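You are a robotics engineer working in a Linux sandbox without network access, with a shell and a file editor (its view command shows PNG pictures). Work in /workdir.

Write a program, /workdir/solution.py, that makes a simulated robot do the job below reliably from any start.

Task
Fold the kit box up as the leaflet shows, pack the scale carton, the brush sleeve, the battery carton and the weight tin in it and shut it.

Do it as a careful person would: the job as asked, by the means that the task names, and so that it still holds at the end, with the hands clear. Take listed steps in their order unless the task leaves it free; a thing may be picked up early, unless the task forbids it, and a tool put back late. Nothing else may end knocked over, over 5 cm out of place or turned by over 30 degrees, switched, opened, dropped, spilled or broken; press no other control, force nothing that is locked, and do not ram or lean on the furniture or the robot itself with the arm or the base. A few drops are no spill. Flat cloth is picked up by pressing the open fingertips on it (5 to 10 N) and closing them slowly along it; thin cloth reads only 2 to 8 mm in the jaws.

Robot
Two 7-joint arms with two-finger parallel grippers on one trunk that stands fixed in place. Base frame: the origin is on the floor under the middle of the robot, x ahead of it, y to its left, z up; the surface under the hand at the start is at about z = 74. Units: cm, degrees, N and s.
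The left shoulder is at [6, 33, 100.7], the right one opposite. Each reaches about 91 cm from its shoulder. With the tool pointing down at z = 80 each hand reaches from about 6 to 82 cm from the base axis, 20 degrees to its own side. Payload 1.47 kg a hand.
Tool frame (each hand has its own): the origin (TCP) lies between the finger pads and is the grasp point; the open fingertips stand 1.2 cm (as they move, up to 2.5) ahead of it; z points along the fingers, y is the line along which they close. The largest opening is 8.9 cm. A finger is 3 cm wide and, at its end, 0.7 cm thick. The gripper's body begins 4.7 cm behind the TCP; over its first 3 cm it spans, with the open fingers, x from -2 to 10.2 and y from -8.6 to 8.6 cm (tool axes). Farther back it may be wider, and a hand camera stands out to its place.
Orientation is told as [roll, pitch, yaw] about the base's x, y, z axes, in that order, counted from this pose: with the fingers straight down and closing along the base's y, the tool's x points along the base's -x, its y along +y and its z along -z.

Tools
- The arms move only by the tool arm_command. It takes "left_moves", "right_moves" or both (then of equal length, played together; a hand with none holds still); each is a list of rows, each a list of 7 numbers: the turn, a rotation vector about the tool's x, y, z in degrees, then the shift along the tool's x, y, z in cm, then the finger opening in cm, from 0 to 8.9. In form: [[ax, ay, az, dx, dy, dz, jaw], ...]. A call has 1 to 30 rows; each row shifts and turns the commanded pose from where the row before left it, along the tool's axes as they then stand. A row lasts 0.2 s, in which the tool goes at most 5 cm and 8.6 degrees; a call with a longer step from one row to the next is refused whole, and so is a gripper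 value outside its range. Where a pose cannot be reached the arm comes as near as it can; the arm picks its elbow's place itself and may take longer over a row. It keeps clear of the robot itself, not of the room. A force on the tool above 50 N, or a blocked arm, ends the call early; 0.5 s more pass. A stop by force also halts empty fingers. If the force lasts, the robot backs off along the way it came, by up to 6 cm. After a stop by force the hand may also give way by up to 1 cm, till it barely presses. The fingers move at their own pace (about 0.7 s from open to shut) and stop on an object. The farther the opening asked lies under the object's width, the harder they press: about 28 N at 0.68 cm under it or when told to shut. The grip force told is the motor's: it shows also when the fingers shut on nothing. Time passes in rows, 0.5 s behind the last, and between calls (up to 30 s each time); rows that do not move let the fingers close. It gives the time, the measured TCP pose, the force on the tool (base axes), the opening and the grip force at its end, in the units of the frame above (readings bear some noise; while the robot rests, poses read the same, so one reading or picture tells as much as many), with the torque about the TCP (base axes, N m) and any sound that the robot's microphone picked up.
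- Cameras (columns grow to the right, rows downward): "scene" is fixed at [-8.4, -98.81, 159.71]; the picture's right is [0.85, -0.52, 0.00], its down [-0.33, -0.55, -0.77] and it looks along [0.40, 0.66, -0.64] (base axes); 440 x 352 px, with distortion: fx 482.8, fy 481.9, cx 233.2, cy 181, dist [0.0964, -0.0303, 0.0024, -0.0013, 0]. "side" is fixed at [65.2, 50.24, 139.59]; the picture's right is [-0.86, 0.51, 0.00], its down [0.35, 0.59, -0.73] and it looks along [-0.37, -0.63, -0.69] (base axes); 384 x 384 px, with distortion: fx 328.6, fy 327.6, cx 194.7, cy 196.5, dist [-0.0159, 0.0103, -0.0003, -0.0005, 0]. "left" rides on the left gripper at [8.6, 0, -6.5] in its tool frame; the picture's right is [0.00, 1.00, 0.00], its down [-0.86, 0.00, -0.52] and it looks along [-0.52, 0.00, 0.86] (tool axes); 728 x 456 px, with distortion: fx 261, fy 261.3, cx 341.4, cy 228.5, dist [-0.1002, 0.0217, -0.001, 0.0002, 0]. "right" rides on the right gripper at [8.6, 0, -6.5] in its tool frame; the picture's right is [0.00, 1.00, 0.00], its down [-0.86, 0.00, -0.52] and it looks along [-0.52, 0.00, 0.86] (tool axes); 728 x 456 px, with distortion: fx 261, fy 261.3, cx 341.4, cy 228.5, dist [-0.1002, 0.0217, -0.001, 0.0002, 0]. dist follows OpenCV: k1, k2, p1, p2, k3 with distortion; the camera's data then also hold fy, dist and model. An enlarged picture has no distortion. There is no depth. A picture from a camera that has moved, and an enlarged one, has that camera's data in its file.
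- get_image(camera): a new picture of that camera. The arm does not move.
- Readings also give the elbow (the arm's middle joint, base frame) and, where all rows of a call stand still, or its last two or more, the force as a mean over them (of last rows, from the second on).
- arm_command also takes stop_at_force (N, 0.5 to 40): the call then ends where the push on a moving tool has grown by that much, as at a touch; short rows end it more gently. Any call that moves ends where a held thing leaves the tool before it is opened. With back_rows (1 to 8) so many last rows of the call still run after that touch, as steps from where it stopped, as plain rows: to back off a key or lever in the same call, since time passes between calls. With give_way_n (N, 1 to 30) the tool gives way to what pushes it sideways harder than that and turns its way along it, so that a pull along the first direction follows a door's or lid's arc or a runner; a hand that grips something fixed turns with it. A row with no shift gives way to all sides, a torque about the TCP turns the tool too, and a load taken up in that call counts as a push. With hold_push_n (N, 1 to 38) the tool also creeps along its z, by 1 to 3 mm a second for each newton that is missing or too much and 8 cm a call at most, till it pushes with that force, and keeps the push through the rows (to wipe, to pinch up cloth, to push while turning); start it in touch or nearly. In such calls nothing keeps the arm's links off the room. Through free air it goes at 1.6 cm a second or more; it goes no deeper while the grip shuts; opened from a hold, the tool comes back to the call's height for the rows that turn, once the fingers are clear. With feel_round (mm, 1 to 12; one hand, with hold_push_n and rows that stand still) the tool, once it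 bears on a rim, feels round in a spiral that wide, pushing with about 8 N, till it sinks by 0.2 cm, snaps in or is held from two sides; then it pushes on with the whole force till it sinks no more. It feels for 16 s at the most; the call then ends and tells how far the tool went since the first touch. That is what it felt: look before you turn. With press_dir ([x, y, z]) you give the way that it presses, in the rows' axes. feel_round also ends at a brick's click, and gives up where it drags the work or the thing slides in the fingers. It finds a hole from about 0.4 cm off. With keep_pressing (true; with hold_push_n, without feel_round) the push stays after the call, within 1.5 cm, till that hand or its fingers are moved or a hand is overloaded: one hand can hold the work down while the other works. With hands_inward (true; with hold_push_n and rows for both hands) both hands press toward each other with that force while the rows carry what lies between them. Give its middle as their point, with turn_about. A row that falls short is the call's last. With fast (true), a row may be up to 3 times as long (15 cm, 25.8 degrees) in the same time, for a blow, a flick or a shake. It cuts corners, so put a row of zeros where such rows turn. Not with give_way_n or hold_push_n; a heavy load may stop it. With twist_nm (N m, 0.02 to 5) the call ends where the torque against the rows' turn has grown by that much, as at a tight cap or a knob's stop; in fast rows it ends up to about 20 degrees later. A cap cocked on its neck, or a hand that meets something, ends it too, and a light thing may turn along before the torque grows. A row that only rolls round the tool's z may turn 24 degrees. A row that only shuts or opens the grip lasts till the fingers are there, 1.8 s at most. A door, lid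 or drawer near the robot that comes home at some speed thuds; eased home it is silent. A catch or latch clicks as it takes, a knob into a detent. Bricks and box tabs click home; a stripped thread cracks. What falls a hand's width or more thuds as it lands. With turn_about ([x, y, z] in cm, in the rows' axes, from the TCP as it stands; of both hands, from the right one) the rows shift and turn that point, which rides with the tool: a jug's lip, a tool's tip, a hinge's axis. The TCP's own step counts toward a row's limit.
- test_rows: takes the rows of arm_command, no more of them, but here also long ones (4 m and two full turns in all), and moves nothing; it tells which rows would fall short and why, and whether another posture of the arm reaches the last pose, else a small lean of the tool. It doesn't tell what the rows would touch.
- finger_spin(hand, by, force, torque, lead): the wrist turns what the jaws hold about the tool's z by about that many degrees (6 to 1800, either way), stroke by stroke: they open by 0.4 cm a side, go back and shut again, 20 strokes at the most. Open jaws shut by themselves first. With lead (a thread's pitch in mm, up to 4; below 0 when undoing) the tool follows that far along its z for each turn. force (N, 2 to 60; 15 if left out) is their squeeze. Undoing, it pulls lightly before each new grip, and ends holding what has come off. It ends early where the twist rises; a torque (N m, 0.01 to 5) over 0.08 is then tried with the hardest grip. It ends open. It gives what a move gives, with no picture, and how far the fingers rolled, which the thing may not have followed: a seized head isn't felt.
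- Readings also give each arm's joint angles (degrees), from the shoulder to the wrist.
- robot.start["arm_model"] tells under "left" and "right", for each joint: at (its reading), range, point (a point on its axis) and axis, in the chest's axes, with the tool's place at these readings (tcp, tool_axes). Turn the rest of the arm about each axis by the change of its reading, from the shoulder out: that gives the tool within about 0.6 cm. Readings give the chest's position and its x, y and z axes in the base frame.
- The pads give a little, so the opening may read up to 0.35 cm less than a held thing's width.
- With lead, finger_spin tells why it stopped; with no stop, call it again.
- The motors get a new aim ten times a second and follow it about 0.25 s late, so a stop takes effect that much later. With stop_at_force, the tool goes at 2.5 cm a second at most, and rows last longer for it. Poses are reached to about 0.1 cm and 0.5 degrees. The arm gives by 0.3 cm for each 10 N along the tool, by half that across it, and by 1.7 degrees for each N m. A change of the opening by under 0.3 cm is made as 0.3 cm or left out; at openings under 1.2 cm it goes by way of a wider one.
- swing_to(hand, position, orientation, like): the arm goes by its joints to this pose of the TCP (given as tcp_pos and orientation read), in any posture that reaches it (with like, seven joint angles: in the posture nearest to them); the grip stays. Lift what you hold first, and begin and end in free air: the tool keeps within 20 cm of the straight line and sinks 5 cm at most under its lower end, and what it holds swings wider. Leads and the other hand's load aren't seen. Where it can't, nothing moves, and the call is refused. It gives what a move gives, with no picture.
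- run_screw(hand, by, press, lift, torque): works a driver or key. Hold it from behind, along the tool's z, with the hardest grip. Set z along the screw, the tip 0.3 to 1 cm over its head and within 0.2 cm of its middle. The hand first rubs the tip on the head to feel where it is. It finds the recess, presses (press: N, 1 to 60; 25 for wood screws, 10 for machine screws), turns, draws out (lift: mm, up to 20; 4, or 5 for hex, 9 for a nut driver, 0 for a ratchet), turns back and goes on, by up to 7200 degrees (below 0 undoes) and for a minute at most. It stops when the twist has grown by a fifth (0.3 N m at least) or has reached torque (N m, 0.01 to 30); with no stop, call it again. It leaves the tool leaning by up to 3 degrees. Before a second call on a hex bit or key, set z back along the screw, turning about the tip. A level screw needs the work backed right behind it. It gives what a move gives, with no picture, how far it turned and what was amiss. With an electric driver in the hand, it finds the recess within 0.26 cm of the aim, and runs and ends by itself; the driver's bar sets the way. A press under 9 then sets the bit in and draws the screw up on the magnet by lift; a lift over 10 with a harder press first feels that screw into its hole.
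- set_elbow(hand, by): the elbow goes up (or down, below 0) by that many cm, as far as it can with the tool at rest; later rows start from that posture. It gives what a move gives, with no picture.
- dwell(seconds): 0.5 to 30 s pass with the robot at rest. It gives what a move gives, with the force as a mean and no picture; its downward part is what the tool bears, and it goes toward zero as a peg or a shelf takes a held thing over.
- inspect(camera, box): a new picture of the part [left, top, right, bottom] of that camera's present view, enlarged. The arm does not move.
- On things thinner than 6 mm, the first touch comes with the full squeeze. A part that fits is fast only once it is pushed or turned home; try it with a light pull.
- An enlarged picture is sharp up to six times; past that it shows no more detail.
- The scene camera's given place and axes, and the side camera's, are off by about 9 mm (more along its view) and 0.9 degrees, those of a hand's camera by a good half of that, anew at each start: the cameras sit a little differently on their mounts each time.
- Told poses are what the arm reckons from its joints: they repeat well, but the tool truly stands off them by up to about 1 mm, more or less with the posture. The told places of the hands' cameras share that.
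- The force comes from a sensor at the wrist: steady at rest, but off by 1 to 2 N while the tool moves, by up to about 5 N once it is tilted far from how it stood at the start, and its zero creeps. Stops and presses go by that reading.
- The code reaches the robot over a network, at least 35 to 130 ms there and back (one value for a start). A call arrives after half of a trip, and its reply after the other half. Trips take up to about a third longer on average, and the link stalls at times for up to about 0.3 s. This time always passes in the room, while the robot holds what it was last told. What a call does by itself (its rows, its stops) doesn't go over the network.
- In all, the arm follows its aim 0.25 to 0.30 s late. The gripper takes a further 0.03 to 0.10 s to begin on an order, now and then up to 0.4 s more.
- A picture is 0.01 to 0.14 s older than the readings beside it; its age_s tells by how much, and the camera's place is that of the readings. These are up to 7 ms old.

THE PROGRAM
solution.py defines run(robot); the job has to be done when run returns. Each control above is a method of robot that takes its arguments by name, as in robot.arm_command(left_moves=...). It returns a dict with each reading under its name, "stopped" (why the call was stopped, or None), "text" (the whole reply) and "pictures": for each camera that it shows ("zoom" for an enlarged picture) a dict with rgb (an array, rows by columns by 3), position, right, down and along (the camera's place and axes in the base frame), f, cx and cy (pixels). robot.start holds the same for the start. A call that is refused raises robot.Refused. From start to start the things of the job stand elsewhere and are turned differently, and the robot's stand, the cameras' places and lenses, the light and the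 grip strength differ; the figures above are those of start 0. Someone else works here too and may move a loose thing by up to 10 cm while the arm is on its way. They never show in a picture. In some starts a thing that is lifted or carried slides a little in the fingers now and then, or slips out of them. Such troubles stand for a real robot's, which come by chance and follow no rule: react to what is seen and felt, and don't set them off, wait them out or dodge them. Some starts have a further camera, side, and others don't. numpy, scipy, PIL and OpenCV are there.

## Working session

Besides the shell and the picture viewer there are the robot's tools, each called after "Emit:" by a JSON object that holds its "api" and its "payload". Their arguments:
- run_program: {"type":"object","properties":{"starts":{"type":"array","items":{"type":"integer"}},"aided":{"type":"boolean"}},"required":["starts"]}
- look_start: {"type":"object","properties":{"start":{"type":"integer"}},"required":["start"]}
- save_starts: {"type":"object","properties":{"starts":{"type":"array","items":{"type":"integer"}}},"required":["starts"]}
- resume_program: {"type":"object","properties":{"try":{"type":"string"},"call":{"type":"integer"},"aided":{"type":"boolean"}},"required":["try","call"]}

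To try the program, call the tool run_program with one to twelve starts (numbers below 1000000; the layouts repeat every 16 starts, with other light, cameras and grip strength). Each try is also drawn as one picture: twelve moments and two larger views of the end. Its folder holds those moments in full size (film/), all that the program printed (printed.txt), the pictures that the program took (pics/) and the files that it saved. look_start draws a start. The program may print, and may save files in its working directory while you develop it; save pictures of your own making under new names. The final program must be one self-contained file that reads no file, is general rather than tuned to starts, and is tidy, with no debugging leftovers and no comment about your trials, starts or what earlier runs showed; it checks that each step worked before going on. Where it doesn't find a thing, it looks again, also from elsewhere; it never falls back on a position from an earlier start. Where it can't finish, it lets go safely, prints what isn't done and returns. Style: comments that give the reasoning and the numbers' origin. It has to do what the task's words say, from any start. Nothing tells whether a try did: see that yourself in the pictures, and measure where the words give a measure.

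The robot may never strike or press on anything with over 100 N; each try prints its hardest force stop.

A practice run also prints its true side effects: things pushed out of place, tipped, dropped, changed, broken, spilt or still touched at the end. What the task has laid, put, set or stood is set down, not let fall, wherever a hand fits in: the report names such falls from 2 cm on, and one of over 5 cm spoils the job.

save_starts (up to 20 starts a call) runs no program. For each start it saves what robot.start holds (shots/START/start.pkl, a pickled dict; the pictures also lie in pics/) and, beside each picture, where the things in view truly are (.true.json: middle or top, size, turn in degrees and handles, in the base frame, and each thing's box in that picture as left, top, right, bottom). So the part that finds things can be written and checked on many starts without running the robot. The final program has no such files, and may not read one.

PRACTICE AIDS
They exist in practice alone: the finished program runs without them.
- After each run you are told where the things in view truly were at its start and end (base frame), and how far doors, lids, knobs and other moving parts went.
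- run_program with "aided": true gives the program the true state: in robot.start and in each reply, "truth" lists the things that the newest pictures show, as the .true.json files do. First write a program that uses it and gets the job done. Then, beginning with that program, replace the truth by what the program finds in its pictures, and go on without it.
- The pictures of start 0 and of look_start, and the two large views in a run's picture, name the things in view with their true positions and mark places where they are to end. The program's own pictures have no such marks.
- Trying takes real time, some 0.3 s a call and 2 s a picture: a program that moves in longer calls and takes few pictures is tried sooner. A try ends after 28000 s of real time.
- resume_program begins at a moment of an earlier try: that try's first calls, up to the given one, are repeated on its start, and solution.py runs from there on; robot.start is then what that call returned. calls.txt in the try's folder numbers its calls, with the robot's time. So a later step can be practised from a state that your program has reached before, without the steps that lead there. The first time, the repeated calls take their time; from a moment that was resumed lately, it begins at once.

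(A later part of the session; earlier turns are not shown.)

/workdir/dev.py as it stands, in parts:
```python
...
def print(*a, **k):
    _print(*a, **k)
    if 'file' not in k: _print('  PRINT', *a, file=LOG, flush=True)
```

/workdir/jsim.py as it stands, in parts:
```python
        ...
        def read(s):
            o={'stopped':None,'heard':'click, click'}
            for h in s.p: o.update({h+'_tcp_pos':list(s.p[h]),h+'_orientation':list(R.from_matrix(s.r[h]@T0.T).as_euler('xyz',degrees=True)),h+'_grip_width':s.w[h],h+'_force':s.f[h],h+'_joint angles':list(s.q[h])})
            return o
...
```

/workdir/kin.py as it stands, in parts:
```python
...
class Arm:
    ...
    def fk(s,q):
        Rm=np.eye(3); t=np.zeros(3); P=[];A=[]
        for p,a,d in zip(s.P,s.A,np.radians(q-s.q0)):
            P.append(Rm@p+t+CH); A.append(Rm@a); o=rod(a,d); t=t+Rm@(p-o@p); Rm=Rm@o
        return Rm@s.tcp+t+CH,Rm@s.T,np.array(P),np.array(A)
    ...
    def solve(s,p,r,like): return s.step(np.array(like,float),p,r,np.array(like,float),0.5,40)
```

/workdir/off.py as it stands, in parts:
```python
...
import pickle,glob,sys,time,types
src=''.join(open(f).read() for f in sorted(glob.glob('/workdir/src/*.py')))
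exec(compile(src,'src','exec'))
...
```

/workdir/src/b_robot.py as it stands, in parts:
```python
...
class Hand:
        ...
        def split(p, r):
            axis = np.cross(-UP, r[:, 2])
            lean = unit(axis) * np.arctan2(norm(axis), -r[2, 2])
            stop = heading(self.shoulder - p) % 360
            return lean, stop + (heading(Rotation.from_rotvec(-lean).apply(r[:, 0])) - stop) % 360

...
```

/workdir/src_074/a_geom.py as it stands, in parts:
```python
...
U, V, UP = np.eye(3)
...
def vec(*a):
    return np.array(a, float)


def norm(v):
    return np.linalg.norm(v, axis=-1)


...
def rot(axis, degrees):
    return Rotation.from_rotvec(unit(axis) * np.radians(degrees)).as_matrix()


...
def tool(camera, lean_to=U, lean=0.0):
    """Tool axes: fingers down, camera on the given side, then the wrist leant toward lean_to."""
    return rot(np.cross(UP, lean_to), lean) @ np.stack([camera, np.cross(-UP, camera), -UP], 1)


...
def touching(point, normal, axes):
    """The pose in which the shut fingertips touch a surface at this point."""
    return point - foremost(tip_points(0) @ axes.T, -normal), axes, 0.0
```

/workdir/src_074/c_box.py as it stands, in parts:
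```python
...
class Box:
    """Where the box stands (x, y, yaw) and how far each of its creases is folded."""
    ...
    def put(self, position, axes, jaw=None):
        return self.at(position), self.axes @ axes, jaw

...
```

```bash
cd /workdir && for r in runs/068* runs/074* runs/078* runs/079*; do echo == $r; grep -E "press_tabs_home" $r/log.txt | sed -E 's/:[0-9]+//' | sed -n '1p;2p;3p;4p' | cut -c1-150; grep -E "roll_front_wall" $r/log.txt | grep "L(" | tail -1 | cut -c1-150; done
```

```text
== runs/068_start200
257 t537 press_tabs_home  R(-9.0 -6.1 18.0) F(1 -1 -0) w0.0
258 t538 press_tabs_home  R(-9.0 -5.9 18.0) F(1 -2 -0) w0.0
259 t540 press_tabs_home  R(-6.3 7.2 8.7) F(1 -1 0) w0.0
260 t542 press_tabs_home  R(-6.3 7.3 8.0) F(-4 -4 9) w0.0
253 t530 roll_front_wall:1131 dwell L(3.5 7.1 5.3) F(1 -4 4) w0.99 R(-0.0 -6.1 2.4) F(1 -3 33) w0.0
== runs/068_start201
272 t567 press_tabs_home  R(-8.9 -6.1 18.0) F(1 -1 -1) w0.0
273 t568 press_tabs_home  R(-9.0 -5.9 18.1) F(1 -1 -1) w0.0
274 t571 press_tabs_home  R(-6.3 7.2 8.6) F(1 -1 -1) w0.0
275 t572 press_tabs_home  R(-6.3 7.2 8.0) F(-3 -3 10) w0.0
268 t559 roll_front_wall:1131 dwell L(3.5 7.1 5.3) F(0 -4 3) w0.99 R(-0.2 -6.2 2.4) F(-1 -2 35) w0.0
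== runs/068_start203
== runs/068_start204
257 t533 press_tabs_home  R(-8.9 -6.0 18.0) F(-0 -0 -0) w0.0
258 t533 press_tabs_home  R(-9.1 -5.9 18.0) F(-0 0 0) w0.0
259 t536 press_tabs_home  R(-6.3 7.2 8.6) F(0 -0 -0) w0.0
260 t538 press_tabs_home  R(-6.3 7.2 8.0) F(-4 -2 10) w0.0
253 t525 roll_front_wall:1131 dwell L(3.5 7.2 5.5) F(2 -1 5) w1.08 R(0.1 -6.3 2.4) F(-1 -2 35) w0.0
== runs/074_start205
263 t547 press_tabs_home  R(-6.0 -4.0 16.0) F(0 -1 0) w0.0 J[-16 -42 63 165 50 15 92]
264 t548 press_tabs_home  R(-6.0 -4.0 16.0) F(0 -1 1) w0.0 J[-16 -42 63 165 49 16 92]
265 t550 press_tabs_home  R(-6.4 7.3 8.7) F(0 -1 1) w0.0 J[-42 -38 104 152 50 6 109]
266 t552 press_tabs_home  R(-6.4 7.2 8.0) F(-3 -3 9) w0.0 J[-45 -37 106 152 51 4 109]
259 t539 roll_front_wall:1167 dwell L(3.6 7.1 5.5) F(2 -2 6) w1.15 J[72 51 -47 86 44 73 14] R(0.2 -6.3 2.4) F(-2 -3 36) w0.0 J[-4 19 8 137 67 43 -56]
== runs/074_start206
270 t567 press_tabs_home  R(-5.9 -4.0 16.0) F(-2 2 1) w0.0 J[-5 -46 31 179 34 12 83]
271 t568 press_tabs_home  R(-6.0 -4.0 16.0) F(-2 2 1) w0.0 J[-4 -46 29 179 35 12 83]
272 t572 press_tabs_home  R(-6.4 7.2 8.6) F(-2 2 1) w0.0 J[-36 -29 63 170 -46 -10 171]
273 t573 press_tabs_home  R(-6.4 7.2 8.1) F(-3 1 5) w0.0 J[-40 -30 68 170 -45 -12 171] SHORT row 3 (row 3: the arm would meet the robot's body; short 
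266 t559 roll_front_wall:1167 dwell L(3.6 7.1 5.7) F(1 -3 7) w1.15 J[66 63 -38 56 42 81 29] R(-0.1 -6.3 2.4) F(2 -4 34) w0.0 J[2 19 -18 137 60 57 -64]
== runs/074_start207
277 t589 press_tabs_home  R(-5.9 -4.0 16.0) F(0 1 -0) w0.0 J[-8 -47 62 167 44 19 103]
278 t590 press_tabs_home  R(-6.0 -4.0 16.0) F(0 1 -0) w0.0 J[-8 -47 63 167 44 19 104]
279 t593 press_tabs_home  R(-6.4 7.2 8.6) F(0 1 -0) w0.0 J[-35 -41 102 152 46 9 120]
280 t594 press_tabs_home  R(-6.4 7.3 8.0) F(-3 -1 10) w0.0 J[-36 -41 104 152 46 8 120]
273 t580 roll_front_wall:1167 dwell L(3.7 7.2 5.5) F(2 1 7) w1.27 J[80 47 -52 97 46 70 11] R(0.1 -6.2 2.4) F(-0 -4 35) w0.0 J[12 15 -4 143 76 44 -60]
== runs/074_start208
267 t552 press_tabs_home  R(-6.0 -4.1 15.9) F(-0 0 -0) w0.0 J[9 -46 37 176 14 15 118]
268 t553 press_tabs_home  R(-6.0 -3.9 16.1) F(0 -0 -0) w0.0 J[9 -46 37 176 14 16 118]
269 t556 press_tabs_home  R(-6.4 7.4 8.7) F(-0 -0 0) w0.0 J[-24 -30 84 164 1 2 150]
270 t557 press_tabs_home  R(-6.4 7.4 8.0) F(-2 -1 9) w0.0 J[-28 -31 87 164 1 -0 152]
263 t543 roll_front_wall:1167 dwell L(3.6 7.2 5.4) F(2 -4 2) w1.01 J[82 48 -52 95 47 70 16] R(-0.0 -6.2 2.3) F(-1 -2 35) w0.0 J[8 14 -6 145 70 47 -62]
== runs/078_start209
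259 t553 press_tabs_home  R(-6.0 -4.0 16.0) F(1 0 1) w0.0 J[-9 -39 36 166 28 30 92]
260 t554 press_tabs_home  R(-6.0 -4.0 16.0) F(1 0 0) w0.0 J[-9 -39 36 166 27 29 92]
261 t556 press_tabs_home  R(-5.9 7.2 8.7) F(0 -0 0) w0.0 J[-30 -21 76 159 20 12 118]
262 t558 press_tabs_home  L(3.6 7.3 4.8) F(1 -0 7) w0.99 J[72 54 -43 78 43 73 22]
255 t545 roll_front_wall:1171 dwell L(3.5 7.1 5.5) F(0 -3 5) w1.12 J[72 54 -43 78 43 74 22] R(0.0 -6.3 2.4) F(1 -2 34) w0.0 J[8 18 -14 139 65 52 -61]
== runs/078_start210
263 t567 press_tabs_home  R(-6.0 -4.2 15.9) F(0 -0 0) w0.0 J[-16 -32 45 159 28 26 94]
264 t568 press_tabs_home  R(-5.9 -3.9 16.0) F(-0 0 0) w0.0 J[-16 -31 45 159 28 27 94]
265 t570 press_tabs_home  R(-6.0 7.3 8.8) F(0 0 0) w0.0 J[-48 -19 93 151 16 13 120]
266 t572 press_tabs_home  L(3.6 7.2 4.7) F(0 2 7) w0.96 J[69 54 -43 80 43 73 19]
259 t559 roll_front_wall:1171 dwell L(3.5 7.1 5.5) F(2 -0 5) w1.09 J[69 53 -44 79 43 74 19] R(0.0 -6.2 2.4) F(-1 -4 35) w0.0 J[-4 20 4 134 64 47 -56]
== runs/078_start213
263 t556 press_tabs_home  R(-6.0 -4.1 15.9) F(-0 -0 1) w0.0 J[-12 -46 39 168 34 34 88]
264 t557 press_tabs_home  R(-6.0 -3.9 16.0) F(0 -0 1) w0.0 J[-12 -46 39 168 34 34 89]
265 t560 press_tabs_home  R(-6.0 7.3 8.8) F(-0 -0 0) w0.0 J[-27 -26 75 160 33 14 110]
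266 t561 press_tabs_home  L(3.6 7.3 4.8) F(-0 2 7) w0.96 J[71 55 -40 74 42 74 23]
259 t549 roll_front_wall:1171 dwell L(3.6 7.2 5.6) F(1 1 6) w1.2 J[71 55 -41 74 41 75 23] R(-0.0 -6.2 2.3) F(-1 -4 34) w0.0 J[2 15 -11 142 65 51 -62]
== runs/078_start214
== runs/078_start219
332 t654 press_tabs_home  R(-6.0 -4.1 16.1) F(0 -0 0) w0.0 J[-5 -39 33 166 25 29 93]
333 t654 press_tabs_home  R(-6.0 -3.9 16.0) F(-0 0 -0) w0.0 J[-5 -38 34 166 25 29 94]
334 t657 press_tabs_home  R(-6.0 7.2 8.6) F(0 0 -0) w0.0 J[-27 -19 74 159 16 11 121]
335 t658 press_tabs_home  L(3.6 7.4 4.7) F(0 2 9) w0.93 J[73 52 -42 83 43 71 22]
328 t646 roll_front_wall:1171 dwell L(3.6 7.2 5.4) F(1 -0 6) w1.07 J[73 51 -43 83 42 72 22] R(-0.0 -6.2 2.4) F(-1 -3 34) w0.0 J[13 18 -18 138 66 54 -6
== runs/078_start222
263 t561 press_tabs_home  R(-5.9 -3.9 16.0) F(-0 -0 0) w0.0 J[-15 -43 32 168 31 32 82]
264 t562 press_tabs_home  R(-6.0 -4.0 16.0) F(-0 -0 0) w0.0 J[-15 -43 32 169 31 32 82]
265 t565 press_tabs_home  R(-6.0 7.2 8.8) F(-0 -0 -0) w0.0 J[-24 -23 65 164 30 10 105]
266 t566 press_tabs_home  L(3.6 7.3 4.6) F(-0 1 5) w0.96 J[66 64 -38 56 42 81 29]
259 t553 roll_front_wall:1171 dwell L(3.5 7.0 5.5) F(0 -3 4) w1.12 J[66 63 -39 56 42 81 28] R(-0.0 -6.2 2.4) F(1 -2 34) w0.0 J[-2 18 -13 138 60 55 -64
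== runs/079_start211
288 t594 press_tabs_home  R(-6.0 -4.1 16.1) F(-0 0 0) w0.0 J[-36 -32 63 151 39 30 88]
289 t594 press_tabs_home  R(-6.0 -3.9 16.0) F(-0 -0 -0) w0.0 J[-36 -32 64 151 39 29 89]
290 t597 press_tabs_home  R(-6.0 7.2 8.7) F(-1 0 0) w0.0 J[-62 -31 105 141 41 19 103]
291 t598 press_tabs_home  L(3.7 7.4 4.7) F(-0 1 7) w1.01 J[59 58 -37 67 38 77 18]
284 t586 roll_front_wall:1183 dwell L(3.5 7.1 5.3) F(0 -2 3) w1.13 J[59 57 -37 67 38 77 18] R(-0.1 -6.0 2.4) F(-0 -2 34) w0.0 J[-28 27 31 130 53 37 -4
== runs/079_start212
265 t566 press_tabs_home  R(-6.0 -3.9 15.9) F(0 -0 -1) w0.0 J[-16 -36 52 158 32 30 100]
266 t566 press_tabs_home  R(-5.9 -4.0 16.1) F(0 0 -1) w0.0 J[-16 -37 52 158 32 30 100]
267 t569 press_tabs_home  R(-6.2 6.3 10.9) F(0 0 -1) w0.0 J[-37 -27 86 149 27 21 118] SHORT row 8 (row 8: the arm would meet the other arm; short by 0
261 t557 roll_front_wall:1183 dwell L(3.5 7.2 5.3) F(1 -4 2) w1.08 J[73 50 -47 88 44 72 13] R(0.0 -6.2 2.4) F(0 -2 35) w0.0 J[-2 18 6 139 69 44 -56]
== runs/079_start213
263 t554 press_tabs_home  R(-6.0 -4.0 15.9) F(-0 -0 0) w0.0 J[-12 -46 39 168 34 33 89]
264 t555 press_tabs_home  R(-6.0 -4.0 16.1) F(-0 0 1) w0.0 J[-12 -46 39 168 34 34 89]
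265 t558 press_tabs_home  R(-6.0 7.1 8.8) F(-0 -0 1) w0.0 J[-26 -26 74 161 33 14 111]
266 t559 press_tabs_home  L(3.8 7.4 4.6) F(-1 3 6) w0.96 J[72 56 -41 74 42 74 23]
259 t545 roll_front_wall:1183 dwell L(3.7 7.3 5.4) F(1 0 4) w1.12 J[72 55 -41 74 42 75 23] R(0.2 -6.3 2.3) F(-2 -4 37) w0.0 J[3 16 -12 141 64 52 -62]
== runs/079_start214
298 t621 press_tabs_home  R(-5.9 -4.1 16.0) F(0 -1 0) w0.0 J[12 -35 36 162 8 31 128]
299 t622 press_tabs_home  R(-6.0 -4.0 16.0) F(0 -1 0) w0.0 J[12 -35 36 162 8 32 128]
300 t625 press_tabs_home  R(-6.1 7.2 8.6) F(0 -0 0) w0.0 J[-36 -14 92 148 -14 20 159]
301 t626 press_tabs_home  L(3.5 7.3 4.5) F(0 0 6) w0.99 J[82 38 -49 110 41 62 12]
294 t612 roll_front_wall:1183 dwell L(3.5 7.2 5.3) F(2 -1 3) w1.12 J[83 38 -50 109 41 62 12] R(0.0 -6.3 2.4) F(-1 -3 34) w0.0 J[73 24 -61 147 91 61 -6
== runs/079_start230
310 t623 press_tabs_home  R(-6.1 -4.0 15.9) F(-1 0 0) w0.0 J[21 -34 26 164 -3 31 136]
311 t624 press_tabs_home  R(-6.0 -3.9 16.0) F(0 0 1) w0.0 J[21 -33 26 163 -3 32 136]
312 t627 press_tabs_home  R(-5.9 7.2 8.8) F(0 0 1) w0.0 J[-30 -4 83 148 -35 24 176]
313 t628 press_tabs_home  L(3.7 7.3 4.7) F(-1 2 8) w0.96 J[82 38 -48 109 40 61 13]
306 t616 roll_front_wall:1183 dwell L(3.6 7.2 5.4) F(2 -1 4) w1.2 J[82 37 -49 109 40 62 13] R(0.2 -6.0 2.4) F(-1 -4 34) w0.0 J[114 -43 -109 156 15 7 -
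```

```bash
cd /workdir && cat clear.py | head -40; cat > t22.py <<'E'
from kin import *
L,Rr=Arm('left'),Arm('right')
def seg(a,b,c,d):
    t=np.linspace(0,1,41)[:,None]; A=a+(b-a)*t; B=c+(d-c)*t
    D=np.linalg.norm(A[:,None]-B[None],axis=2); i,j=np.unravel_index(D.argmin(),D.shape); return D.min(),i/40,j/40
def links(arm,q):
    p,r,P,A=arm.fk(np.array(q,float)); return [P[1],P[3],P[5],p-r[:,2]*12,p],P,p,r
cases={'212 fail':([73,50,-47,88,44,72,13],[-37,-27,86,149,27,21,118]),
'209':([72,54,-43,78,43,73,22],[-30,-21,76,159,20,12,118]),
'210':([69,54,-43,80,43,73,19],[-48,-19,93,151,16,13,120]),
'213':([71,55,-40,74,42,74,23],[-27,-26,75,160,33,14,110]),
'219':([73,52,-42,83,43,71,22],[-27,-19,74,159,16,11,121]),
'222':([66,64,-38,56,42,81,29],[-24,-23,65,164,30,10,105]),
'211':([59,58,-37,67,38,77,18],[-62,-31,105,141,41,19,103]),
'214':([82,38,-49,110,41,62,12],[-36,-14,92,148,-14,20,159]),
'230':([82,38,-48,109,40,61,13],[-30,-4,83,148,-35,24,176]),
'205 l35':([72,51,-47,86,44,73,14],[-42,-38,104,152,50,6,109]),
'207 l35':([80,47,-52,97,46,70,11],[-35,-41,102,152,46,9,120]),
'208 l35':([82,48,-52,95,47,70,16],[-24,-30,84,164,1,2,150]),
}
np.set_printoptions(precision=1,suppress=True,linewidth=200)
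for k,(ql,qr) in cases.items():
    a,Pa,_,_=links(L,ql); b,Pb,_,_=links(Rr,qr)
    print(k,'Lelb',a[1],'Lwr',a[2],'Relb',b[1],'Rwr',b[2])
    print('   ',[(i,j,*np.round(seg(a[i],a[i+1],b[j],b[j+1]),1).tolist()) for i in range(4) for j in range(4) if seg(a[i],a[i+1],b[j],b[j+1])[0]<22])
print(Pa)
E
python3 t22.py
```

```text
import numpy as np
from scipy.spatial import cKDTree
from lib import *
def box(x,y,z,s=0.6):
    g=[np.linspace(a,b,max(2,int((b-a)/s)+1)) for a,b in(x,y,z)]; P=np.stack(np.meshgrid(*g),-1).reshape(-1,3)
    return P[np.any([np.isin(P[:,i],(g[i][0],g[i][-1])) for i in range(3)],0)]
def cloud(p,R,w):
    zt=tipz(w); k=w/2; parts=[box((-2.2,2.2),(-5.3,5.3),(-12,-4.6)),box((-3.8,3.8),(-4.5,4.5),(-22,-12)),box((-5.8,-3.3),(-1.6,1.6),(-12.5,-8)),box((7.5,11.3),(-1.6,1.6),(-10,-6.3)),box((2,8),(-1,1),(-12,-8))]
    for sy in(-1,1):
        parts+=[box((-1.6,1.6),sorted((sy*k,sy*(k+0.6))),(zt-3.9,zt)),box((-.8,.8),sorted((sy*k,sy*(k+1.3))),(zt-3.9,zt-0.8))]
        parts+=[box((-1.6,1.6),sorted((sy*k,sy*(k+1.3+t*(4.0-0.2*k)))),(zt-3.9-t*2.1-0.3,zt-3.9-t*2.1)) for t in(0.3,0.6,1)]
    return p+np.vstack(parts)@R.T
def gap(a,b): return cKDTree(cloud(*a)).query(cloud(*b))[0].min()
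if __name__=='__main__':
    for ul in(0,3,4,5):
        L=(A(ul,7.3,4.2),hand(U),1.0)
        print(ul,[(lean,round(gap(L,touch(A(-6.5,7.2,5.95),UP,hand(-V,unit(d),lean))),1)) for d in(-U-0.5*V,-U-V,-V) for lean in(25,35)])
212 fail Lelb [ 16.9  10.5 116.8] Lwr [ 47.   -3.1 104.8] Relb [ -1.2 -21.  127. ] Rwr [ 23.8  -9.5 105.1]
    [(1, 1, 16.5, 0.5, 1.0), (1, 2, 14.1, 0.8, 0.9), (1, 3, 14.1, 0.8, 0.0), (2, 2, 14.6, 0.4, 1.0), (2, 3, 13.7, 1.0, 0.9), (3, 2, 17.5, 0.0, 1.0), (3, 3, 10.7, 0.7, 1.0)]
209 Lelb [ 17.4   9.4 114.8] Lwr [ 46.   -8.2 104.6] Relb [  0.5 -23.9 128.5] Rwr [ 22.8 -15.  102.9]
    [(1, 1, 19.0, 0.6, 1.0), (1, 2, 15.9, 0.8, 0.9), (1, 3, 15.9, 0.8, 0.0), (2, 2, 15.2, 0.5, 1.0), (2, 3, 14.5, 1.0, 0.8), (3, 2, 17.0, 0.0, 1.0), (3, 3, 10.5, 0.9, 1.0)]
210 Lelb [ 18.6  10.  114.8] Lwr [ 48.2  -5.3 103.6] Relb [  3.3 -22.2 128.3] Rwr [ 25.6 -12.1 103.1]
    [(1, 1, 17.4, 0.6, 1.0), (1, 2, 14.6, 0.8, 0.9), (1, 3, 14.6, 0.8, 0.0), (2, 2, 14.5, 0.4, 1.0), (2, 3, 13.7, 1.0, 0.8), (3, 2, 16.8, 0.0, 1.0), (3, 3, 10.2, 0.8, 1.0)]
213 Lelb [ 17.8   9.2 114.2] Lwr [ 45.4 -10.2 104.6] Relb [ -2.1 -23.2 127.6] Rwr [ 21.7 -14.7 103.2]
    [(1, 1, 18.3, 0.6, 1.0), (1, 2, 15.0, 0.8, 1.0), (1, 3, 15.0, 0.8, 0.0), (2, 2, 14.5, 0.4, 1.0), (2, 3, 13.6, 1.0, 0.8), (3, 2, 16.6, 0.0, 1.0), (3, 3, 9.8, 0.8, 1.0)]
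219 Lelb [ 16.8   9.7 115.7] Lwr [ 45.1  -7.3 103.6] Relb [  1.  -24.8 128.9] Rwr [ 22.5 -14.7 103. ]
    [(1, 1, 18.9, 0.6, 1.0), (1, 2, 15.1, 0.8, 1.0), (1, 3, 15.1, 0.8, 0.0), (2, 2, 14.5, 0.4, 1.0), (2, 3, 13.7, 1.0, 0.8), (3, 2, 16.8, 0.0, 1.0), (3, 3, 10.0, 0.8, 1.0)]
222 Lelb [ 20.4   8.6 109.8] Lwr [ 46.7 -14.  104. ] Relb [ -0.7 -24.8 128.5] Rwr [ 22.6 -18.4 103. ]
    [(1, 1, 19.4, 0.6, 1.0), (1, 2, 14.9, 0.8, 1.0), (1, 3, 14.9, 0.8, 0.0), (2, 2, 14.4, 0.5, 1.0), (2, 3, 13.1, 1.0, 0.8), (3, 2, 16.5, 0.0, 1.0), (3, 3, 9.5, 0.8, 1.0)]
211 Lelb [ 22.6  11.4 112.7] Lwr [ 52.5  -5.  104.2] Relb [  2.8 -16.3 125.1] Rwr [ 28.7  -8.2 102.8]
    [(0, 1, 22.0, 1.0, 0.8), (1, 1, 15.5, 0.5, 1.0), (1, 2, 14.1, 0.7, 0.7), (1, 3, 14.4, 0.8, 0.0), (2, 2, 14.5, 0.4, 1.0), (2, 3, 13.7, 1.0, 0.8), (3, 2, 16.7, 0.0, 1.0), (3, 3, 9.9, 0.8, 1.0)]
214 Lelb [ 12.8  13.  121.7] Lwr [ 41.    1.5 104.1] Relb [  3.2 -24.5 129.1] Rwr [ 21.9  -7.5 104.7]
    [(1, 1, 16.9, 0.6, 1.0), (1, 2, 14.9, 0.8, 0.7), (1, 3, 15.3, 0.9, 0.0), (2, 1, 21.1, 0.0, 1.0), (2, 2, 14.5, 0.4, 1.0), (2, 3, 13.7, 1.0, 0.8), (3, 2, 16.8, 0.0, 1.0), (3, 3, 9.9, 0.8, 1.0)]
230 Lelb [ 12.8  12.9 121.6] Lwr [ 40.7   0.7 104.2] Relb [  7.4 -27.8 130. ] Rwr [ 23.8  -8.9 105.3]
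    [(1, 1, 16.3, 0.7, 1.0), (1, 2, 14.5, 0.8, 0.6), (1, 3, 15.5, 0.9, 0.0), (2, 1, 19.5, 0.0, 1.0), (2, 2, 14.5, 0.4, 1.0), (2, 3, 14.0, 1.0, 0.8), (3, 2, 16.7, 0.0, 1.0), (3, 3, 10.2, 0.8, 1.0)]
205 l35 Lelb [ 17.4  10.4 116.4] Lwr [ 47.7  -3.2 104.9] Relb [ -4.7 -16.5 123. ] Rwr [19.1 -8.  98.6]
    [(1, 1, 21.2, 0.4, 1.0), (1, 2, 18.4, 0.8, 1.0), (1, 3, 18.4, 0.8, 0.0), (2, 2, 18.8, 0.5, 1.0), (2, 3, 15.9, 1.0, 1.0), (3, 2, 19.8, 0.2, 1.0), (3, 3, 11.1, 1.0, 1.0)]
207 l35 Lelb [ 14.2  10.4 118.3] Lwr [ 44.3  -1.8 105. ] Relb [ -7.5 -17.3 122.1] Rwr [16.7 -6.9 98.9]
    [(1, 1, 21.0, 0.4, 1.0), (1, 2, 18.1, 0.8, 1.0), (1, 3, 18.1, 0.8, 0.0), (2, 2, 18.1, 0.5, 1.0), (2, 3, 15.2, 1.0, 1.0), (3, 2, 19.3, 0.2, 1.0), (3, 3, 10.5, 0.9, 1.0)]
208 l35 Lelb [ 13.4   9.9 117.9] Lwr [ 43.1  -4.  105.2] Relb [ -4.8 -22.5 126.3] Rwr [ 17.5 -14.  100.6]
    [(1, 2, 19.3, 0.8, 1.0), (1, 3, 19.3, 0.8, 0.0), (2, 2, 19.1, 0.5, 1.0), (2, 3, 16.4, 1.0, 1.0), (3, 2, 20.1, 0.3, 1.0), (3, 3, 11.6, 1.0, 1.0)]
[[  6.   33.  100.7]
 [  6.   33.  100.7]
 [  9.   11.4 120.3]
 [ 13.4   9.9 117.9]
 [ 43.1  -4.  105.2]
 [ 43.1  -4.  105.2]
 [ 48.4  -6.   94.2]]
```

```bash
cd /workdir && cat jsim.py; cat jreach.py | head -50; cat exp/k2.py | tail -12
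```

```text
# jsim.py DIR x y yaw : joint trace of the happy path
import sys,glob,numpy as np
from kin import *
def trace(d,pose,gain=0.0,start=None):
    ns={'print':lambda *a:None}; exec(''.join(open(f).read() for f in sorted(glob.glob(d+'/*.py'))),ns); T0=ns['tool'](-ns['U']); log=[]
    def who():
        f=sys._getframe(2); n=[]
        while f:
            if isinstance(f.f_locals.get('self'),ns['Eyes']): n.append(f.f_code.co_name)
            f=f.f_back
        n=[x for x in n if x not in('attempt','__init__')]; return '<'.join(n[:2])
    class Rob:
        class Refused(Exception): pass
        def __init__(s):
            s.a={h:Arm(h) for h in('left','right')}; s.q={h:s.a[h].q0.copy() for h in s.a}; s.p={h:s.a[h].fk(s.q[h])[0] for h in s.a}; s.r={h:s.a[h].fk(s.q[h])[1] for h in s.a}
            s.w={h:8.9 for h in s.p}; s.f={h:[0,0,0] for h in s.p}; s.start=s.read()
        def read(s):
            o={'stopped':None,'heard':'click, click'}
            for h in s.p: o.update({h+'_tcp_pos':list(s.p[h]),h+'_orientation':list(R.from_matrix(s.r[h]@T0.T).as_euler('xyz',degrees=True)),h+'_grip_width':s.w[h],h+'_force':s.f[h],h+'_joint angles':list(s.q[h])})
            return o
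        def arm_command(s,**k):
            for h in s.p:
                qs=[]
                for row in k.get(h+'_moves',[]):
                    s.p[h]=s.p[h]+s.r[h]@row[3:6]; s.r[h]=s.r[h]@R.from_rotvec(row[:3],degrees=True).as_matrix(); s.w[h]=row[6]+0.3
                    s.f[h]=[0,0,k.get('hold_push_n',0)]
                    if np.abs(row[:6]).max()>1e-6: s.q[h]=s.a[h].step(s.q[h],s.p[h],s.r[h],np.r_[s.q[h][:2],0,s.q[h][3:]],gain)
                    qs.append(np.r_[s.q[h],np.linalg.norm(s.p[h]-24.7*s.r[h][:,2]-s.a[h].P[0]-CH)])
                if qs: log.append((who(),h,np.array(qs),0))
            return s.read()
        def swing_to(s,hand,position,orientation,like):
            h=hand; p0,q0=s.p[h],s.q[h]; s.p[h]=np.array(position,float); s.r[h]=R.from_euler('xyz',orientation,degrees=True).as_matrix()@T0; s.q[h]=s.a[h].solve(s.p[h],s.r[h],like)
            dev=max((s.a[h].fk(q0+(s.q[h]-q0)*t)[0]-(p0+(s.p[h]-p0)*t) for t in np.linspace(0,1,9)),key=np.linalg.norm)
            log.append(('SWING '+who(),h,s.q[h][None],dev)); return s.read()
        def dwell(s,seconds): return s.read()
    E=ns['Eyes']; vec=ns['vec']; seen={}
    def survey(s):
        for h in (s.right,s.left):
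            h.home(); o=ns['V']*h.side; y=-18 if h is s.right else -2
            for p,c in ((vec(42,y,104)-6*o,-o),(vec(50,y,104),ns['U']),(vec(42,y,104)+6*o,o),(s0.at(0,4*h.side-4,11),o),(vec(44,29*h.side-5,104),o)): h.travel(p,ns['tool'](c))
        s.box=ns['Box'](s0.pose); s.board=[vec(44,pose[1]+21.65+8.5,74),0]; s.leaflet=[pose[0]+(21 if np.interp(pose[1],[-22,-16],[42,49])>=pose[0] else 23),0]
    s0=ns['Box'](start or (43,-16,5))
    def find_good(s,name):
        seen[name]=seen.get(name,0)+1; s.look(s.left,(0,-3,22),ns['V'])
        return (None,s.board[0]+vec({'s':10,'br':2,'ba':-4,'w':-10}.get(name[0]) or {'br':2,'ba':-4}[name[:2]],0,.9),90) if seen[name]==1 else (None,s.box.at(ns['PLACES'][name][0]),ns['heading'](ns['PLACES'][name][1]))
    E.survey=survey; E.view=lambda s,h:None; E.track=lambda s,v:True; E.find_good=find_good
    ns['fit_angle']=lambda *a:1; ns['lid_gap']=lambda *a:0; ns['find_thing']=lambda v,n,p,*a:(0,p,0)
    ns['run'](Rob()); return log
if __name__=='__main__':
    log=trace(sys.argv[1],[float(x) for x in sys.argv[2:4]],float(sys.argv[4])); last=None
    for n,h,q,dev in log:
        key=n,h,q[-1].round(0).tolist()
        if n.startswith(('look<fold_ear','look<crease','look<lift','look<roll','crease')) and h=='left' and key!=last: print(n,q[-1].round(0),q[:,5].min().round(0))
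        last=key
from jsim import *
G=[(41.5,-14.2),(43.8,-17.7),(50.3,-14.4),(44,-20.1),(38.5,-7.9),(39,-13.2),(49,-15.5),(44,-6.5),(45,-24),(46,-25)]
res=[]
for g in G:
    o={}
    for n,h,q,dev in trace(sys.argv[1],g)[4:]:
        if not n.startswith('SWING'): o.setdefault((n[:30],h[0]),[]).append(q)
    res.append({k:np.vstack(v) for k,v in o.items()})
print(G)
for k in res[0]:
    d=[r[k][:,7] for r in res]
    if max(x.max() for x in d)>68: print('far ',k,[round(x.max()) for x in d])
    if min(x.min() for x in d)<23: print('near',k,[round(x.min()) for x in d])
    if k[0].startswith('crease'): print('j6',k,[round(r[k][:,5].min()) for r in res])


def resumed(robot):
    job = Packer(robot); job.box = Box([41.3, -13.79, 2.13]); job.box.angles.update({'front wall': 28.0, 'wall top': 7.0, 'inner wall': 65.0, 'back wall': 0.0, 'lid': 0.0, 'flap': 0.0, 'near side': 83.0, 'near wing': 0.0, 'near front ear': 83.0, 'near back ear': 87.0, 'far side': 81.0, 'far wing': 0.0, 'far front ear': 83.0, 'far back ear': 86.0})
    job.left.mount, job.right.mount = vec(*[0.165, 0.343, -0.637, -0.248, -0.383, 0.586]), vec(*[0.169, 0.683, -0.545, -0.364, 0.656, 0.522]); job.left.cast += vec(*[-0.012, 0.0, -0.017])
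    job.board = [vec(*[42.85, 16.88, 74.0]), 3.1]
    return job

def run(robot):
    job = resumed(robot); left, right = job.left, job.right; left.jaw = 0.82
    job.attempt(right, job.press_tabs_home); job.draw_tray(); job.attempt(left, job.flatten_wall_top)
    job.look(left, (0, 4, 18), U)
```

```bash
cd /workdir && cat > t23.py <<'E'
from kin import *
import glob
ns={}; exec(''.join(open(f).read() for f in sorted(glob.glob('src/*.py'))),ns); globals().update({k:ns[k] for k in 'tool rot U V UP vec touching Box'.split()})
L,Rr=Arm('left'),Arm('right')
def seg(a,b,c,d):
    t=np.linspace(0,1,41)[:,None]; A=a+(b-a)*t; B=c+(d-c)*t
    return np.linalg.norm(A[:,None]-B[None],axis=2).min()
def links(arm,q):
    p,r,P,A=arm.fk(np.array(q,float)); return [P[1],P[3],P[5],P[6]-0*r[:,2],p-r[:,2]*24.7,p-r[:,2]*12,p],P,p,r
cases={'212':((45.3,-12.3),[73,50,-47,88,44,72,13],[-37,-27,86,149,27,21,118]),
'209':((44,-17.2),[72,54,-43,78,43,73,22],[-30,-21,76,159,20,12,118]),
'210':((47.1,-14.8),[69,54,-43,80,43,73,19],[-48,-19,93,151,16,13,120]),
'213':((43.2,-20.2),[71,55,-40,74,42,74,23],[-27,-26,75,160,33,14,110]),
'222':((44.4,-24.5),[66,64,-38,56,42,81,29],[-24,-23,65,164,30,10,105]),
'211':((50.7,-14.3),[59,58,-37,67,38,77,18],[-62,-31,105,141,41,19,103]),
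'214':((39.5,-7.7),[82,38,-49,110,41,62,12],[-36,-14,92,148,-14,20,159]),
'208':((41.4,-13.8),[82,48,-52,95,47,70,16],[-24,-30,84,164,1,2,150]),
}
np.set_printoptions(precision=0,suppress=True,linewidth=200)
for k,(b,ql,qr) in cases.items():
    box=Box((*b,0)); a=links(L,ql)[0]; print(k,b)
    for lean,turn in ((22,0),(28,0),(35,0),(22,20),(28,20),(28,-15),(22,35)):
        p,r,_=box.put(*touching(vec(-5.5,7.2,5.95),UP,rot(UP,turn)@tool(-V,-U,lean)))
        for like in (qr,[0,-35,30,160,30,30,90]):
            q=Rr.solve(p,r,like); c,P,_,_=links(Rr,q)
            print(f'   {lean} {turn:3d} J{q} fore {min(seg(a[1],a[2],c[j],c[j+1]) for j in (1,2,3,4,5)):.1f} hand {seg(a[4],a[5],c[4],c[5]):.1f} wrist-sh {np.linalg.norm(P[5]-P[0]):.1f}',end=' |')
        print()
E
python3 t23.py
```

```text
212 (45.3, -12.3)
   22   0 J[-47. -26.  98. 148.  28.  16. 118.] fore 9.9 hand 16.9 wrist-sh 30.2 |   22   0 J[-45. -36.  98. 146.  49.  23. 104.] fore 9.9 hand 16.9 wrist-sh 31.3 |
   28   0 J[-44. -29.  99. 151.  30.  10. 121.] fore 11.7 hand 18.1 wrist-sh 28.7 |   28   0 J[-43. -37. 100. 149.  50.  15. 106.] fore 11.7 hand 18.1 wrist-sh 29.9 |
   35   0 J[-43. -34. 103. 154.  31.   2. 126.] fore 14.1 hand 19.5 wrist-sh 27.2 |   35   0 J[-42. -38. 105. 152.  48.   5. 112.] fore 14.1 hand 19.5 wrist-sh 28.3 |
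   22  20 J[-48. -13.  95. 153.  18.   7. 102.] fore 12.2 hand 16.7 wrist-sh 28.0 |   22  20 J[-48. -16.  97. 152.  32.   9.  92.] fore 12.2 hand 16.7 wrist-sh 28.5 |
   28  20 J[-49. -14.  97. 157.  16.  -3. 106.] fore 14.4 hand 17.9 wrist-sh 25.9 |   28  20 J[-49. -14.  99. 156.  21.  -3. 102.] fore 14.4 hand 17.9 wrist-sh 26.0 |
   28 -15 J[-44. -40.  99. 146.  33.  22. 135.] fore 9.5 hand 18.0 wrist-sh 31.5 |   28 -15 J[-42. -50.  98. 144.  51.  29. 123.] fore 9.5 hand 18.0 wrist-sh 32.5 |
   22  35 J[-50.  -3.  92. 154.   8.   4.  90.] fore 13.4 hand 16.3 wrist-sh 27.2 |   22  35 J[  4.   0.  34. 154. -15.   4. 107.] fore 13.4 hand 16.3 wrist-sh 27.3 |
209 (44, -17.2)
   22   0 J[-32. -21.  80. 158.  20.  12. 121.] fore 11.1 hand 17.3 wrist-sh 25.5 |   22   0 J[-34. -24.  83. 157.  30.  14. 113.] fore 11.1 hand 17.3 wrist-sh 25.9 |
   28   0 J[-32. -25.  84. 161.  22.   5. 124.] fore 12.9 hand 18.5 wrist-sh 23.8 |   28   0 J[-34. -27.  88. 160.  34.   6. 115.] fore 12.9 hand 18.5 wrist-sh 24.4 |
   35   0 J[-34. -29.  92. 164.  24.  -3. 129.] fore 15.2 hand 19.9 wrist-sh 22.2 |   35   0 J[-35. -30.  95. 163.  36.  -2. 119.] fore 15.2 hand 19.9 wrist-sh 22.8 |
   22  20 J[-19. -12.  63. 161.  19.   5.  96.] fore 13.2 hand 16.9 wrist-sh 23.8 |   22  20 J[-17. -11.  59. 161.  14.   5. 100.] fore 13.2 hand 16.9 wrist-sh 23.7 |
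   28  20 J[-21. -12.  65. 165.  13.  -6. 103.] fore 15.4 hand 18.1 wrist-sh 21.5 |   28  20 J[-21. -12.  68. 165.  21.  -6.  98.] fore 15.4 hand 18.1 wrist-sh 21.7 |
   28 -15 J[-36. -34.  90. 156.  26.  16. 138.] fore 10.5 hand 18.4 wrist-sh 26.5 |   28 -15 J[-36. -42.  93. 154.  46.  21. 124.] fore 10.5 hand 18.4 wrist-sh 27.5 |
   22  35 J[ -7.  -9.  51. 160.  39.   5.  62.] fore 14.1 hand 16.4 wrist-sh 24.3 |   22  35 J[  8.  -7.  33. 161.  25.   3.  72.] fore 14.1 hand 16.4 wrist-sh 23.6 |
210 (47.1, -14.8)
   22   0 J[-51. -20.  96. 150.  17.  13. 122.] fore 9.9 hand 16.4 wrist-sh 29.3 |   22   0 J[-49. -32.  98. 147.  47.  19. 100.] fore 9.9 hand 16.4 wrist-sh 30.7 |
   28   0 J[-49. -24.  97. 153.  19.   6. 125.] fore 11.6 hand 17.6 wrist-sh 27.6 |   28   0 J[-48. -31. 100. 151.  46.  10. 104.] fore 11.6 hand 17.6 wrist-sh 28.9 |
   35   0 J[-48. -29. 101. 157.  21.  -2. 129.] fore 13.8 hand 18.9 wrist-sh 26.0 |   35   0 J[-48. -31. 105. 155.  39.  -1. 114.] fore 13.8 hand 18.9 wrist-sh 26.9 |
   22  20 J[-52.  -9.  92. 154.   7.   5. 105.] fore 12.2 hand 16.2 wrist-sh 27.5 |   22  20 J[-52. -12.  96. 153.  25.   7.  91.] fore 12.2 hand 16.2 wrist-sh 27.9 |
   28  20 J[-53. -11.  95. 158.   6.  -5. 108.] fore 14.3 hand 17.4 wrist-sh 25.3 |   28  20 J[-54. -11.  97. 158.  16.  -5. 100.] fore 14.3 hand 17.4 wrist-sh 25.5 |
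   28 -15 J[-48. -33.  99. 148.  23.  17. 138.] fore 9.1 hand 17.4 wrist-sh 30.2 |   28 -15 J[-46. -47.  99. 145.  52.  25. 118.] fore 9.1 hand 17.4 wrist-sh 31.7 |
   22  35 J[-48.  -1.  85. 154.   5.   4.  87.] fore 13.2 hand 15.8 wrist-sh 27.1 |   22  35 J[  2.  -0.  33. 155.  -1.   4.  91.] fore 13.2 hand 15.8 wrist-sh 27.0 |
213 (43.2, -20.2)
   22   0 J[-26. -24.  74. 162.  33.  12. 108.] fore 12.6 hand 17.0 wrist-sh 23.4 |   22   0 J[-24. -22.  71. 162.  26.  11. 114.] fore 12.6 hand 17.0 wrist-sh 23.1 |
   28   0 J[-26. -26.  79. 165.  35.   4. 112.] fore 14.4 hand 18.3 wrist-sh 21.7 |   28   0 J[-25. -25.  78. 165.  30.   4. 115.] fore 14.4 hand 18.3 wrist-sh 21.5 |
   35   0 J[-29. -28.  88. 168.  36.  -5. 117.] fore 16.7 hand 19.6 wrist-sh 20.0 |   35   0 J[-29. -28.  87. 168.  33.  -6. 119.] fore 16.7 hand 19.6 wrist-sh 19.9 |
   22  20 J[-11. -16.  56. 164.  37.   6.  80.] fore 14.5 hand 16.8 wrist-sh 22.1 |   22  20 J[ -3. -14.  45. 165.  22.   4.  91.] fore 14.5 hand 16.8 wrist-sh 21.4 |
   28  20 J[ -2. -12.  47. 169.  26.  -7.  90.] fore 16.6 hand 17.9 wrist-sh 19.4 |   28  20 J[ -2. -12.  47. 169.  25.  -7.  90.] fore 16.6 hand 17.9 wrist-sh 19.4 |
   28 -15 J[-31. -37.  87. 160.  37.  16. 127.] fore 11.9 hand 18.2 wrist-sh 24.2 |   28 -15 J[-31. -38.  87. 160.  41.  17. 125.] fore 11.9 hand 18.2 wrist-sh 24.4 |
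   22  35 J[ -5. -13.  48. 162.  54.   8.  46.] fore 15.2 hand 16.3 wrist-sh 23.0 |   22  35 J[ 16. -11.  24. 165.  35.   4.  61.] fore 15.2 hand 16.3 wrist-sh 21.8 |
222 (44.4, -24.5)
   22   0 J[-23. -21.  63. 165.  30.   9. 103.] fore 13.5 hand 16.7 wrist-sh 21.6 |   22   0 J[-20. -20.  59. 166.  23.   8. 108.] fore 13.5 hand 16.7 wrist-sh 21.3 |
   28   0 J[-23. -22.  68. 169.  31.  -0. 106.] fore 15.3 hand 17.9 wrist-sh 19.7 |   28   0 J[-22. -21.  67. 169.  28.  -1. 109.] fore 15.3 hand 17.9 wrist-sh 19.5 |
   35   0 J[-29. -22.  80. 173.  31. -12. 112.] fore 17.3 hand 19.2 wrist-sh 17.8 |   35   0 J[-29. -22.  79. 173.  29. -12. 113.] fore 17.3 hand 19.2 wrist-sh 17.7 |
   22  20 J[ -5. -15.  42. 166.  40.   5.  69.] fore 15.1 hand 16.4 wrist-sh 21.0 |   22  20 J[  4. -14.  31. 168.  27.   4.  79.] fore 15.1 hand 16.4 wrist-sh 20.4 |
   28  20 J[ 12. -12.  19. 173.  11.  -9.  91.] fore 17.0 hand 17.6 wrist-sh 17.7 |   28  20 J[ 15. -12.  19. 172.  21.  -9.  83.] fore 17.0 hand 17.6 wrist-sh 17.9 |
   28 -15 J[-31. -32.  80. 165.  34.  10. 123.] fore 13.1 hand 17.8 wrist-sh 21.9 |   28 -15 J[-31. -32.  81. 164.  35.  11. 122.] fore 13.1 hand 17.8 wrist-sh 21.9 |
   22  35 J[ -3. -14.  39. 164.  58.  10.  35.] fore 15.7 hand 16.0 wrist-sh 22.4 |   22  35 J[ 18. -13.  15. 166.  42.   6.  47.] fore 15.7 hand 16.0 wrist-sh 21.2 |
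211 (50.7, -14.3)
   22   0 J[-63. -30. 106. 142.  41.  18. 101.] fore 10.3 hand 16.9 wrist-sh 33.3 |   22   0 J[-59. -40. 102. 140.  58.  26.  89.] fore 10.3 hand 16.9 wrist-sh 34.4 |
   28   0 J[-61. -31. 108. 145.  43.  10. 102.] fore 11.9 hand 18.1 wrist-sh 31.7 |   28   0 J[-57. -41. 105. 142.  63.  17.  88.] fore 11.9 hand 18.1 wrist-sh 33.1 |
   35   0 J[-60. -32. 112. 148.  45.  -1. 105.] fore 14.0 hand 19.5 wrist-sh 30.1 |   35   0 J[-61. -31. 112. 149.  42.  -1. 108.] fore 14.0 hand 19.5 wrist-sh 29.9 |
   22  20 J[-73. -16. 114. 145.  37.   9.  79.] fore 12.6 hand 16.7 wrist-sh 31.6 |   22  20 J[ 17.   5.  14. 146. -35.   9. 134.] fore 12.6 hand 16.7 wrist-sh 31.5 |
   28  20 J[-81. -12. 124. 150.  31.  -3.  84.] fore 14.7 hand 17.8 wrist-sh 29.2 |   28  20 J[ 99.  12. -57. 151.  25.  -3.  90.] fore 14.7 hand 17.8 wrist-sh 28.9 |
   28 -15 J[-57. -43. 104. 140.  44.  22. 120.] fore 9.3 hand 18.0 wrist-sh 34.0 |   28 -15 J[-55. -51. 102. 139.  56.  28. 112.] fore 9.3 hand 18.0 wrist-sh 34.7 |
   22  35 J[-83. -11. 122. 145.  46.  10.  53.] fore 13.6 hand 16.2 wrist-sh 31.9 |   22  35 J[ 12.   5.  20. 148.  -6.   5.  93.] fore 13.6 hand 16.2 wrist-sh 30.3 |
214 (39.5, -7.7)
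   22   0 J[-37. -14.  94. 148. -13.  19. 160.] fore 10.3 hand 16.8 wrist-sh 30.1 |   22   0 J[-33. -41.  96. 145.  48.  28. 115.] fore 10.3 hand 16.8 wrist-sh 31.7 |
   28   0 J[-34. -21.  93. 151. -13.  15. 164.] fore 12.4 hand 18.0 wrist-sh 28.9 |   28   0 J[-30. -45.  98. 147.  50.  23. 118.] fore 12.4 hand 18.0 wrist-sh 30.5 |
   35   0 J[-31. -30.  94. 153. -12.  10. 169.] fore 15.1 hand 19.3 wrist-sh 27.7 |   35   0 J[-28. -50. 101. 149.  52.  18. 122.] fore 15.1 hand 19.3 wrist-sh 29.6 |
   22  20 J[-31.  -8.  82. 153. -22.  10. 144.] fore 12.3 hand 16.6 wrist-sh 28.0 |   22  20 J[-33. -23.  95. 151.  36.  13. 100.] fore 12.3 hand 16.6 wrist-sh 28.6 |
   28  20 J[-32. -15.  85. 156. -23.   2. 149.] fore 14.7 hand 17.8 wrist-sh 26.1 |   28  20 J[-32. -22.  97. 155.  33.   3. 106.] fore 14.7 hand 17.8 wrist-sh 26.6 |
   28 -15 J[-38. -25.  99. 145.  -7.  25. 174.] fore 10.7 hand 17.8 wrist-sh 31.8 |   28 -15 J[-32. -55.  97. 142.  49.  36. 134.] fore 10.7 hand 17.8 wrist-sh 33.4 |
   22  35 J[-21.  -4.  70. 155. -16.   5. 121.] fore 13.4 hand 16.2 wrist-sh 26.7 |   22  35 J[-30.  -9.  86. 155.  15.   5.  97.] fore 13.4 hand 16.3 wrist-sh 26.7 |
208 (41.4, -13.8)
   22   0 J[-25. -18.  76. 157.   1.  14. 142.] fore 10.7 hand 17.0 wrist-sh 26.0 |   22   0 J[-31. -30.  88. 155.  37.  18. 115.] fore 10.7 hand 17.0 wrist-sh 27.0 |
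   28   0 J[-26. -24.  81. 160.   0.   8. 147.] fore 12.6 hand 18.3 wrist-sh 24.5 |   28   0 J[-29. -33.  91. 157.  41.  12. 117.] fore 12.6 hand 18.3 wrist-sh 25.7 |
   35   0 J[-27. -31.  87. 162.   2.   2. 152.] fore 15.0 hand 19.7 wrist-sh 23.0 |   35   0 J[-29. -38.  97. 159.  44.   6. 120.] fore 15.0 hand 19.7 wrist-sh 24.5 |
   22  20 J[-12. -12.  60. 161.   0.   6. 118.] fore 13.0 hand 16.9 wrist-sh 24.0 |   22  20 J[-19. -15.  70. 160.  18.   7. 105.] fore 13.0 hand 16.9 wrist-sh 24.2 |
   28  20 J[-20. -15.  67. 164. -10.  -3. 129.] fore 15.3 hand 18.1 wrist-sh 22.0 |   28  20 J[-22. -16.  77. 164.  23.  -3. 105.] fore 15.3 hand 18.1 wrist-sh 22.3 |
   28 -15 J[-31. -29.  88. 154.   6.  19. 159.] fore 10.4 hand 18.1 wrist-sh 27.3 |   28 -15 J[-31. -47.  94. 151.  47.  27. 129.] fore 10.4 hand 18.1 wrist-sh 28.8 |
   22  35 J[  4.  -8.  43. 161.  17.   3.  86.] fore 14.1 hand 16.5 wrist-sh 23.5 |   22  35 J[  3.  -8.  45. 161.  18.   3.  85.] fore 14.1 hand 16.5 wrist-sh 23.5 |
```

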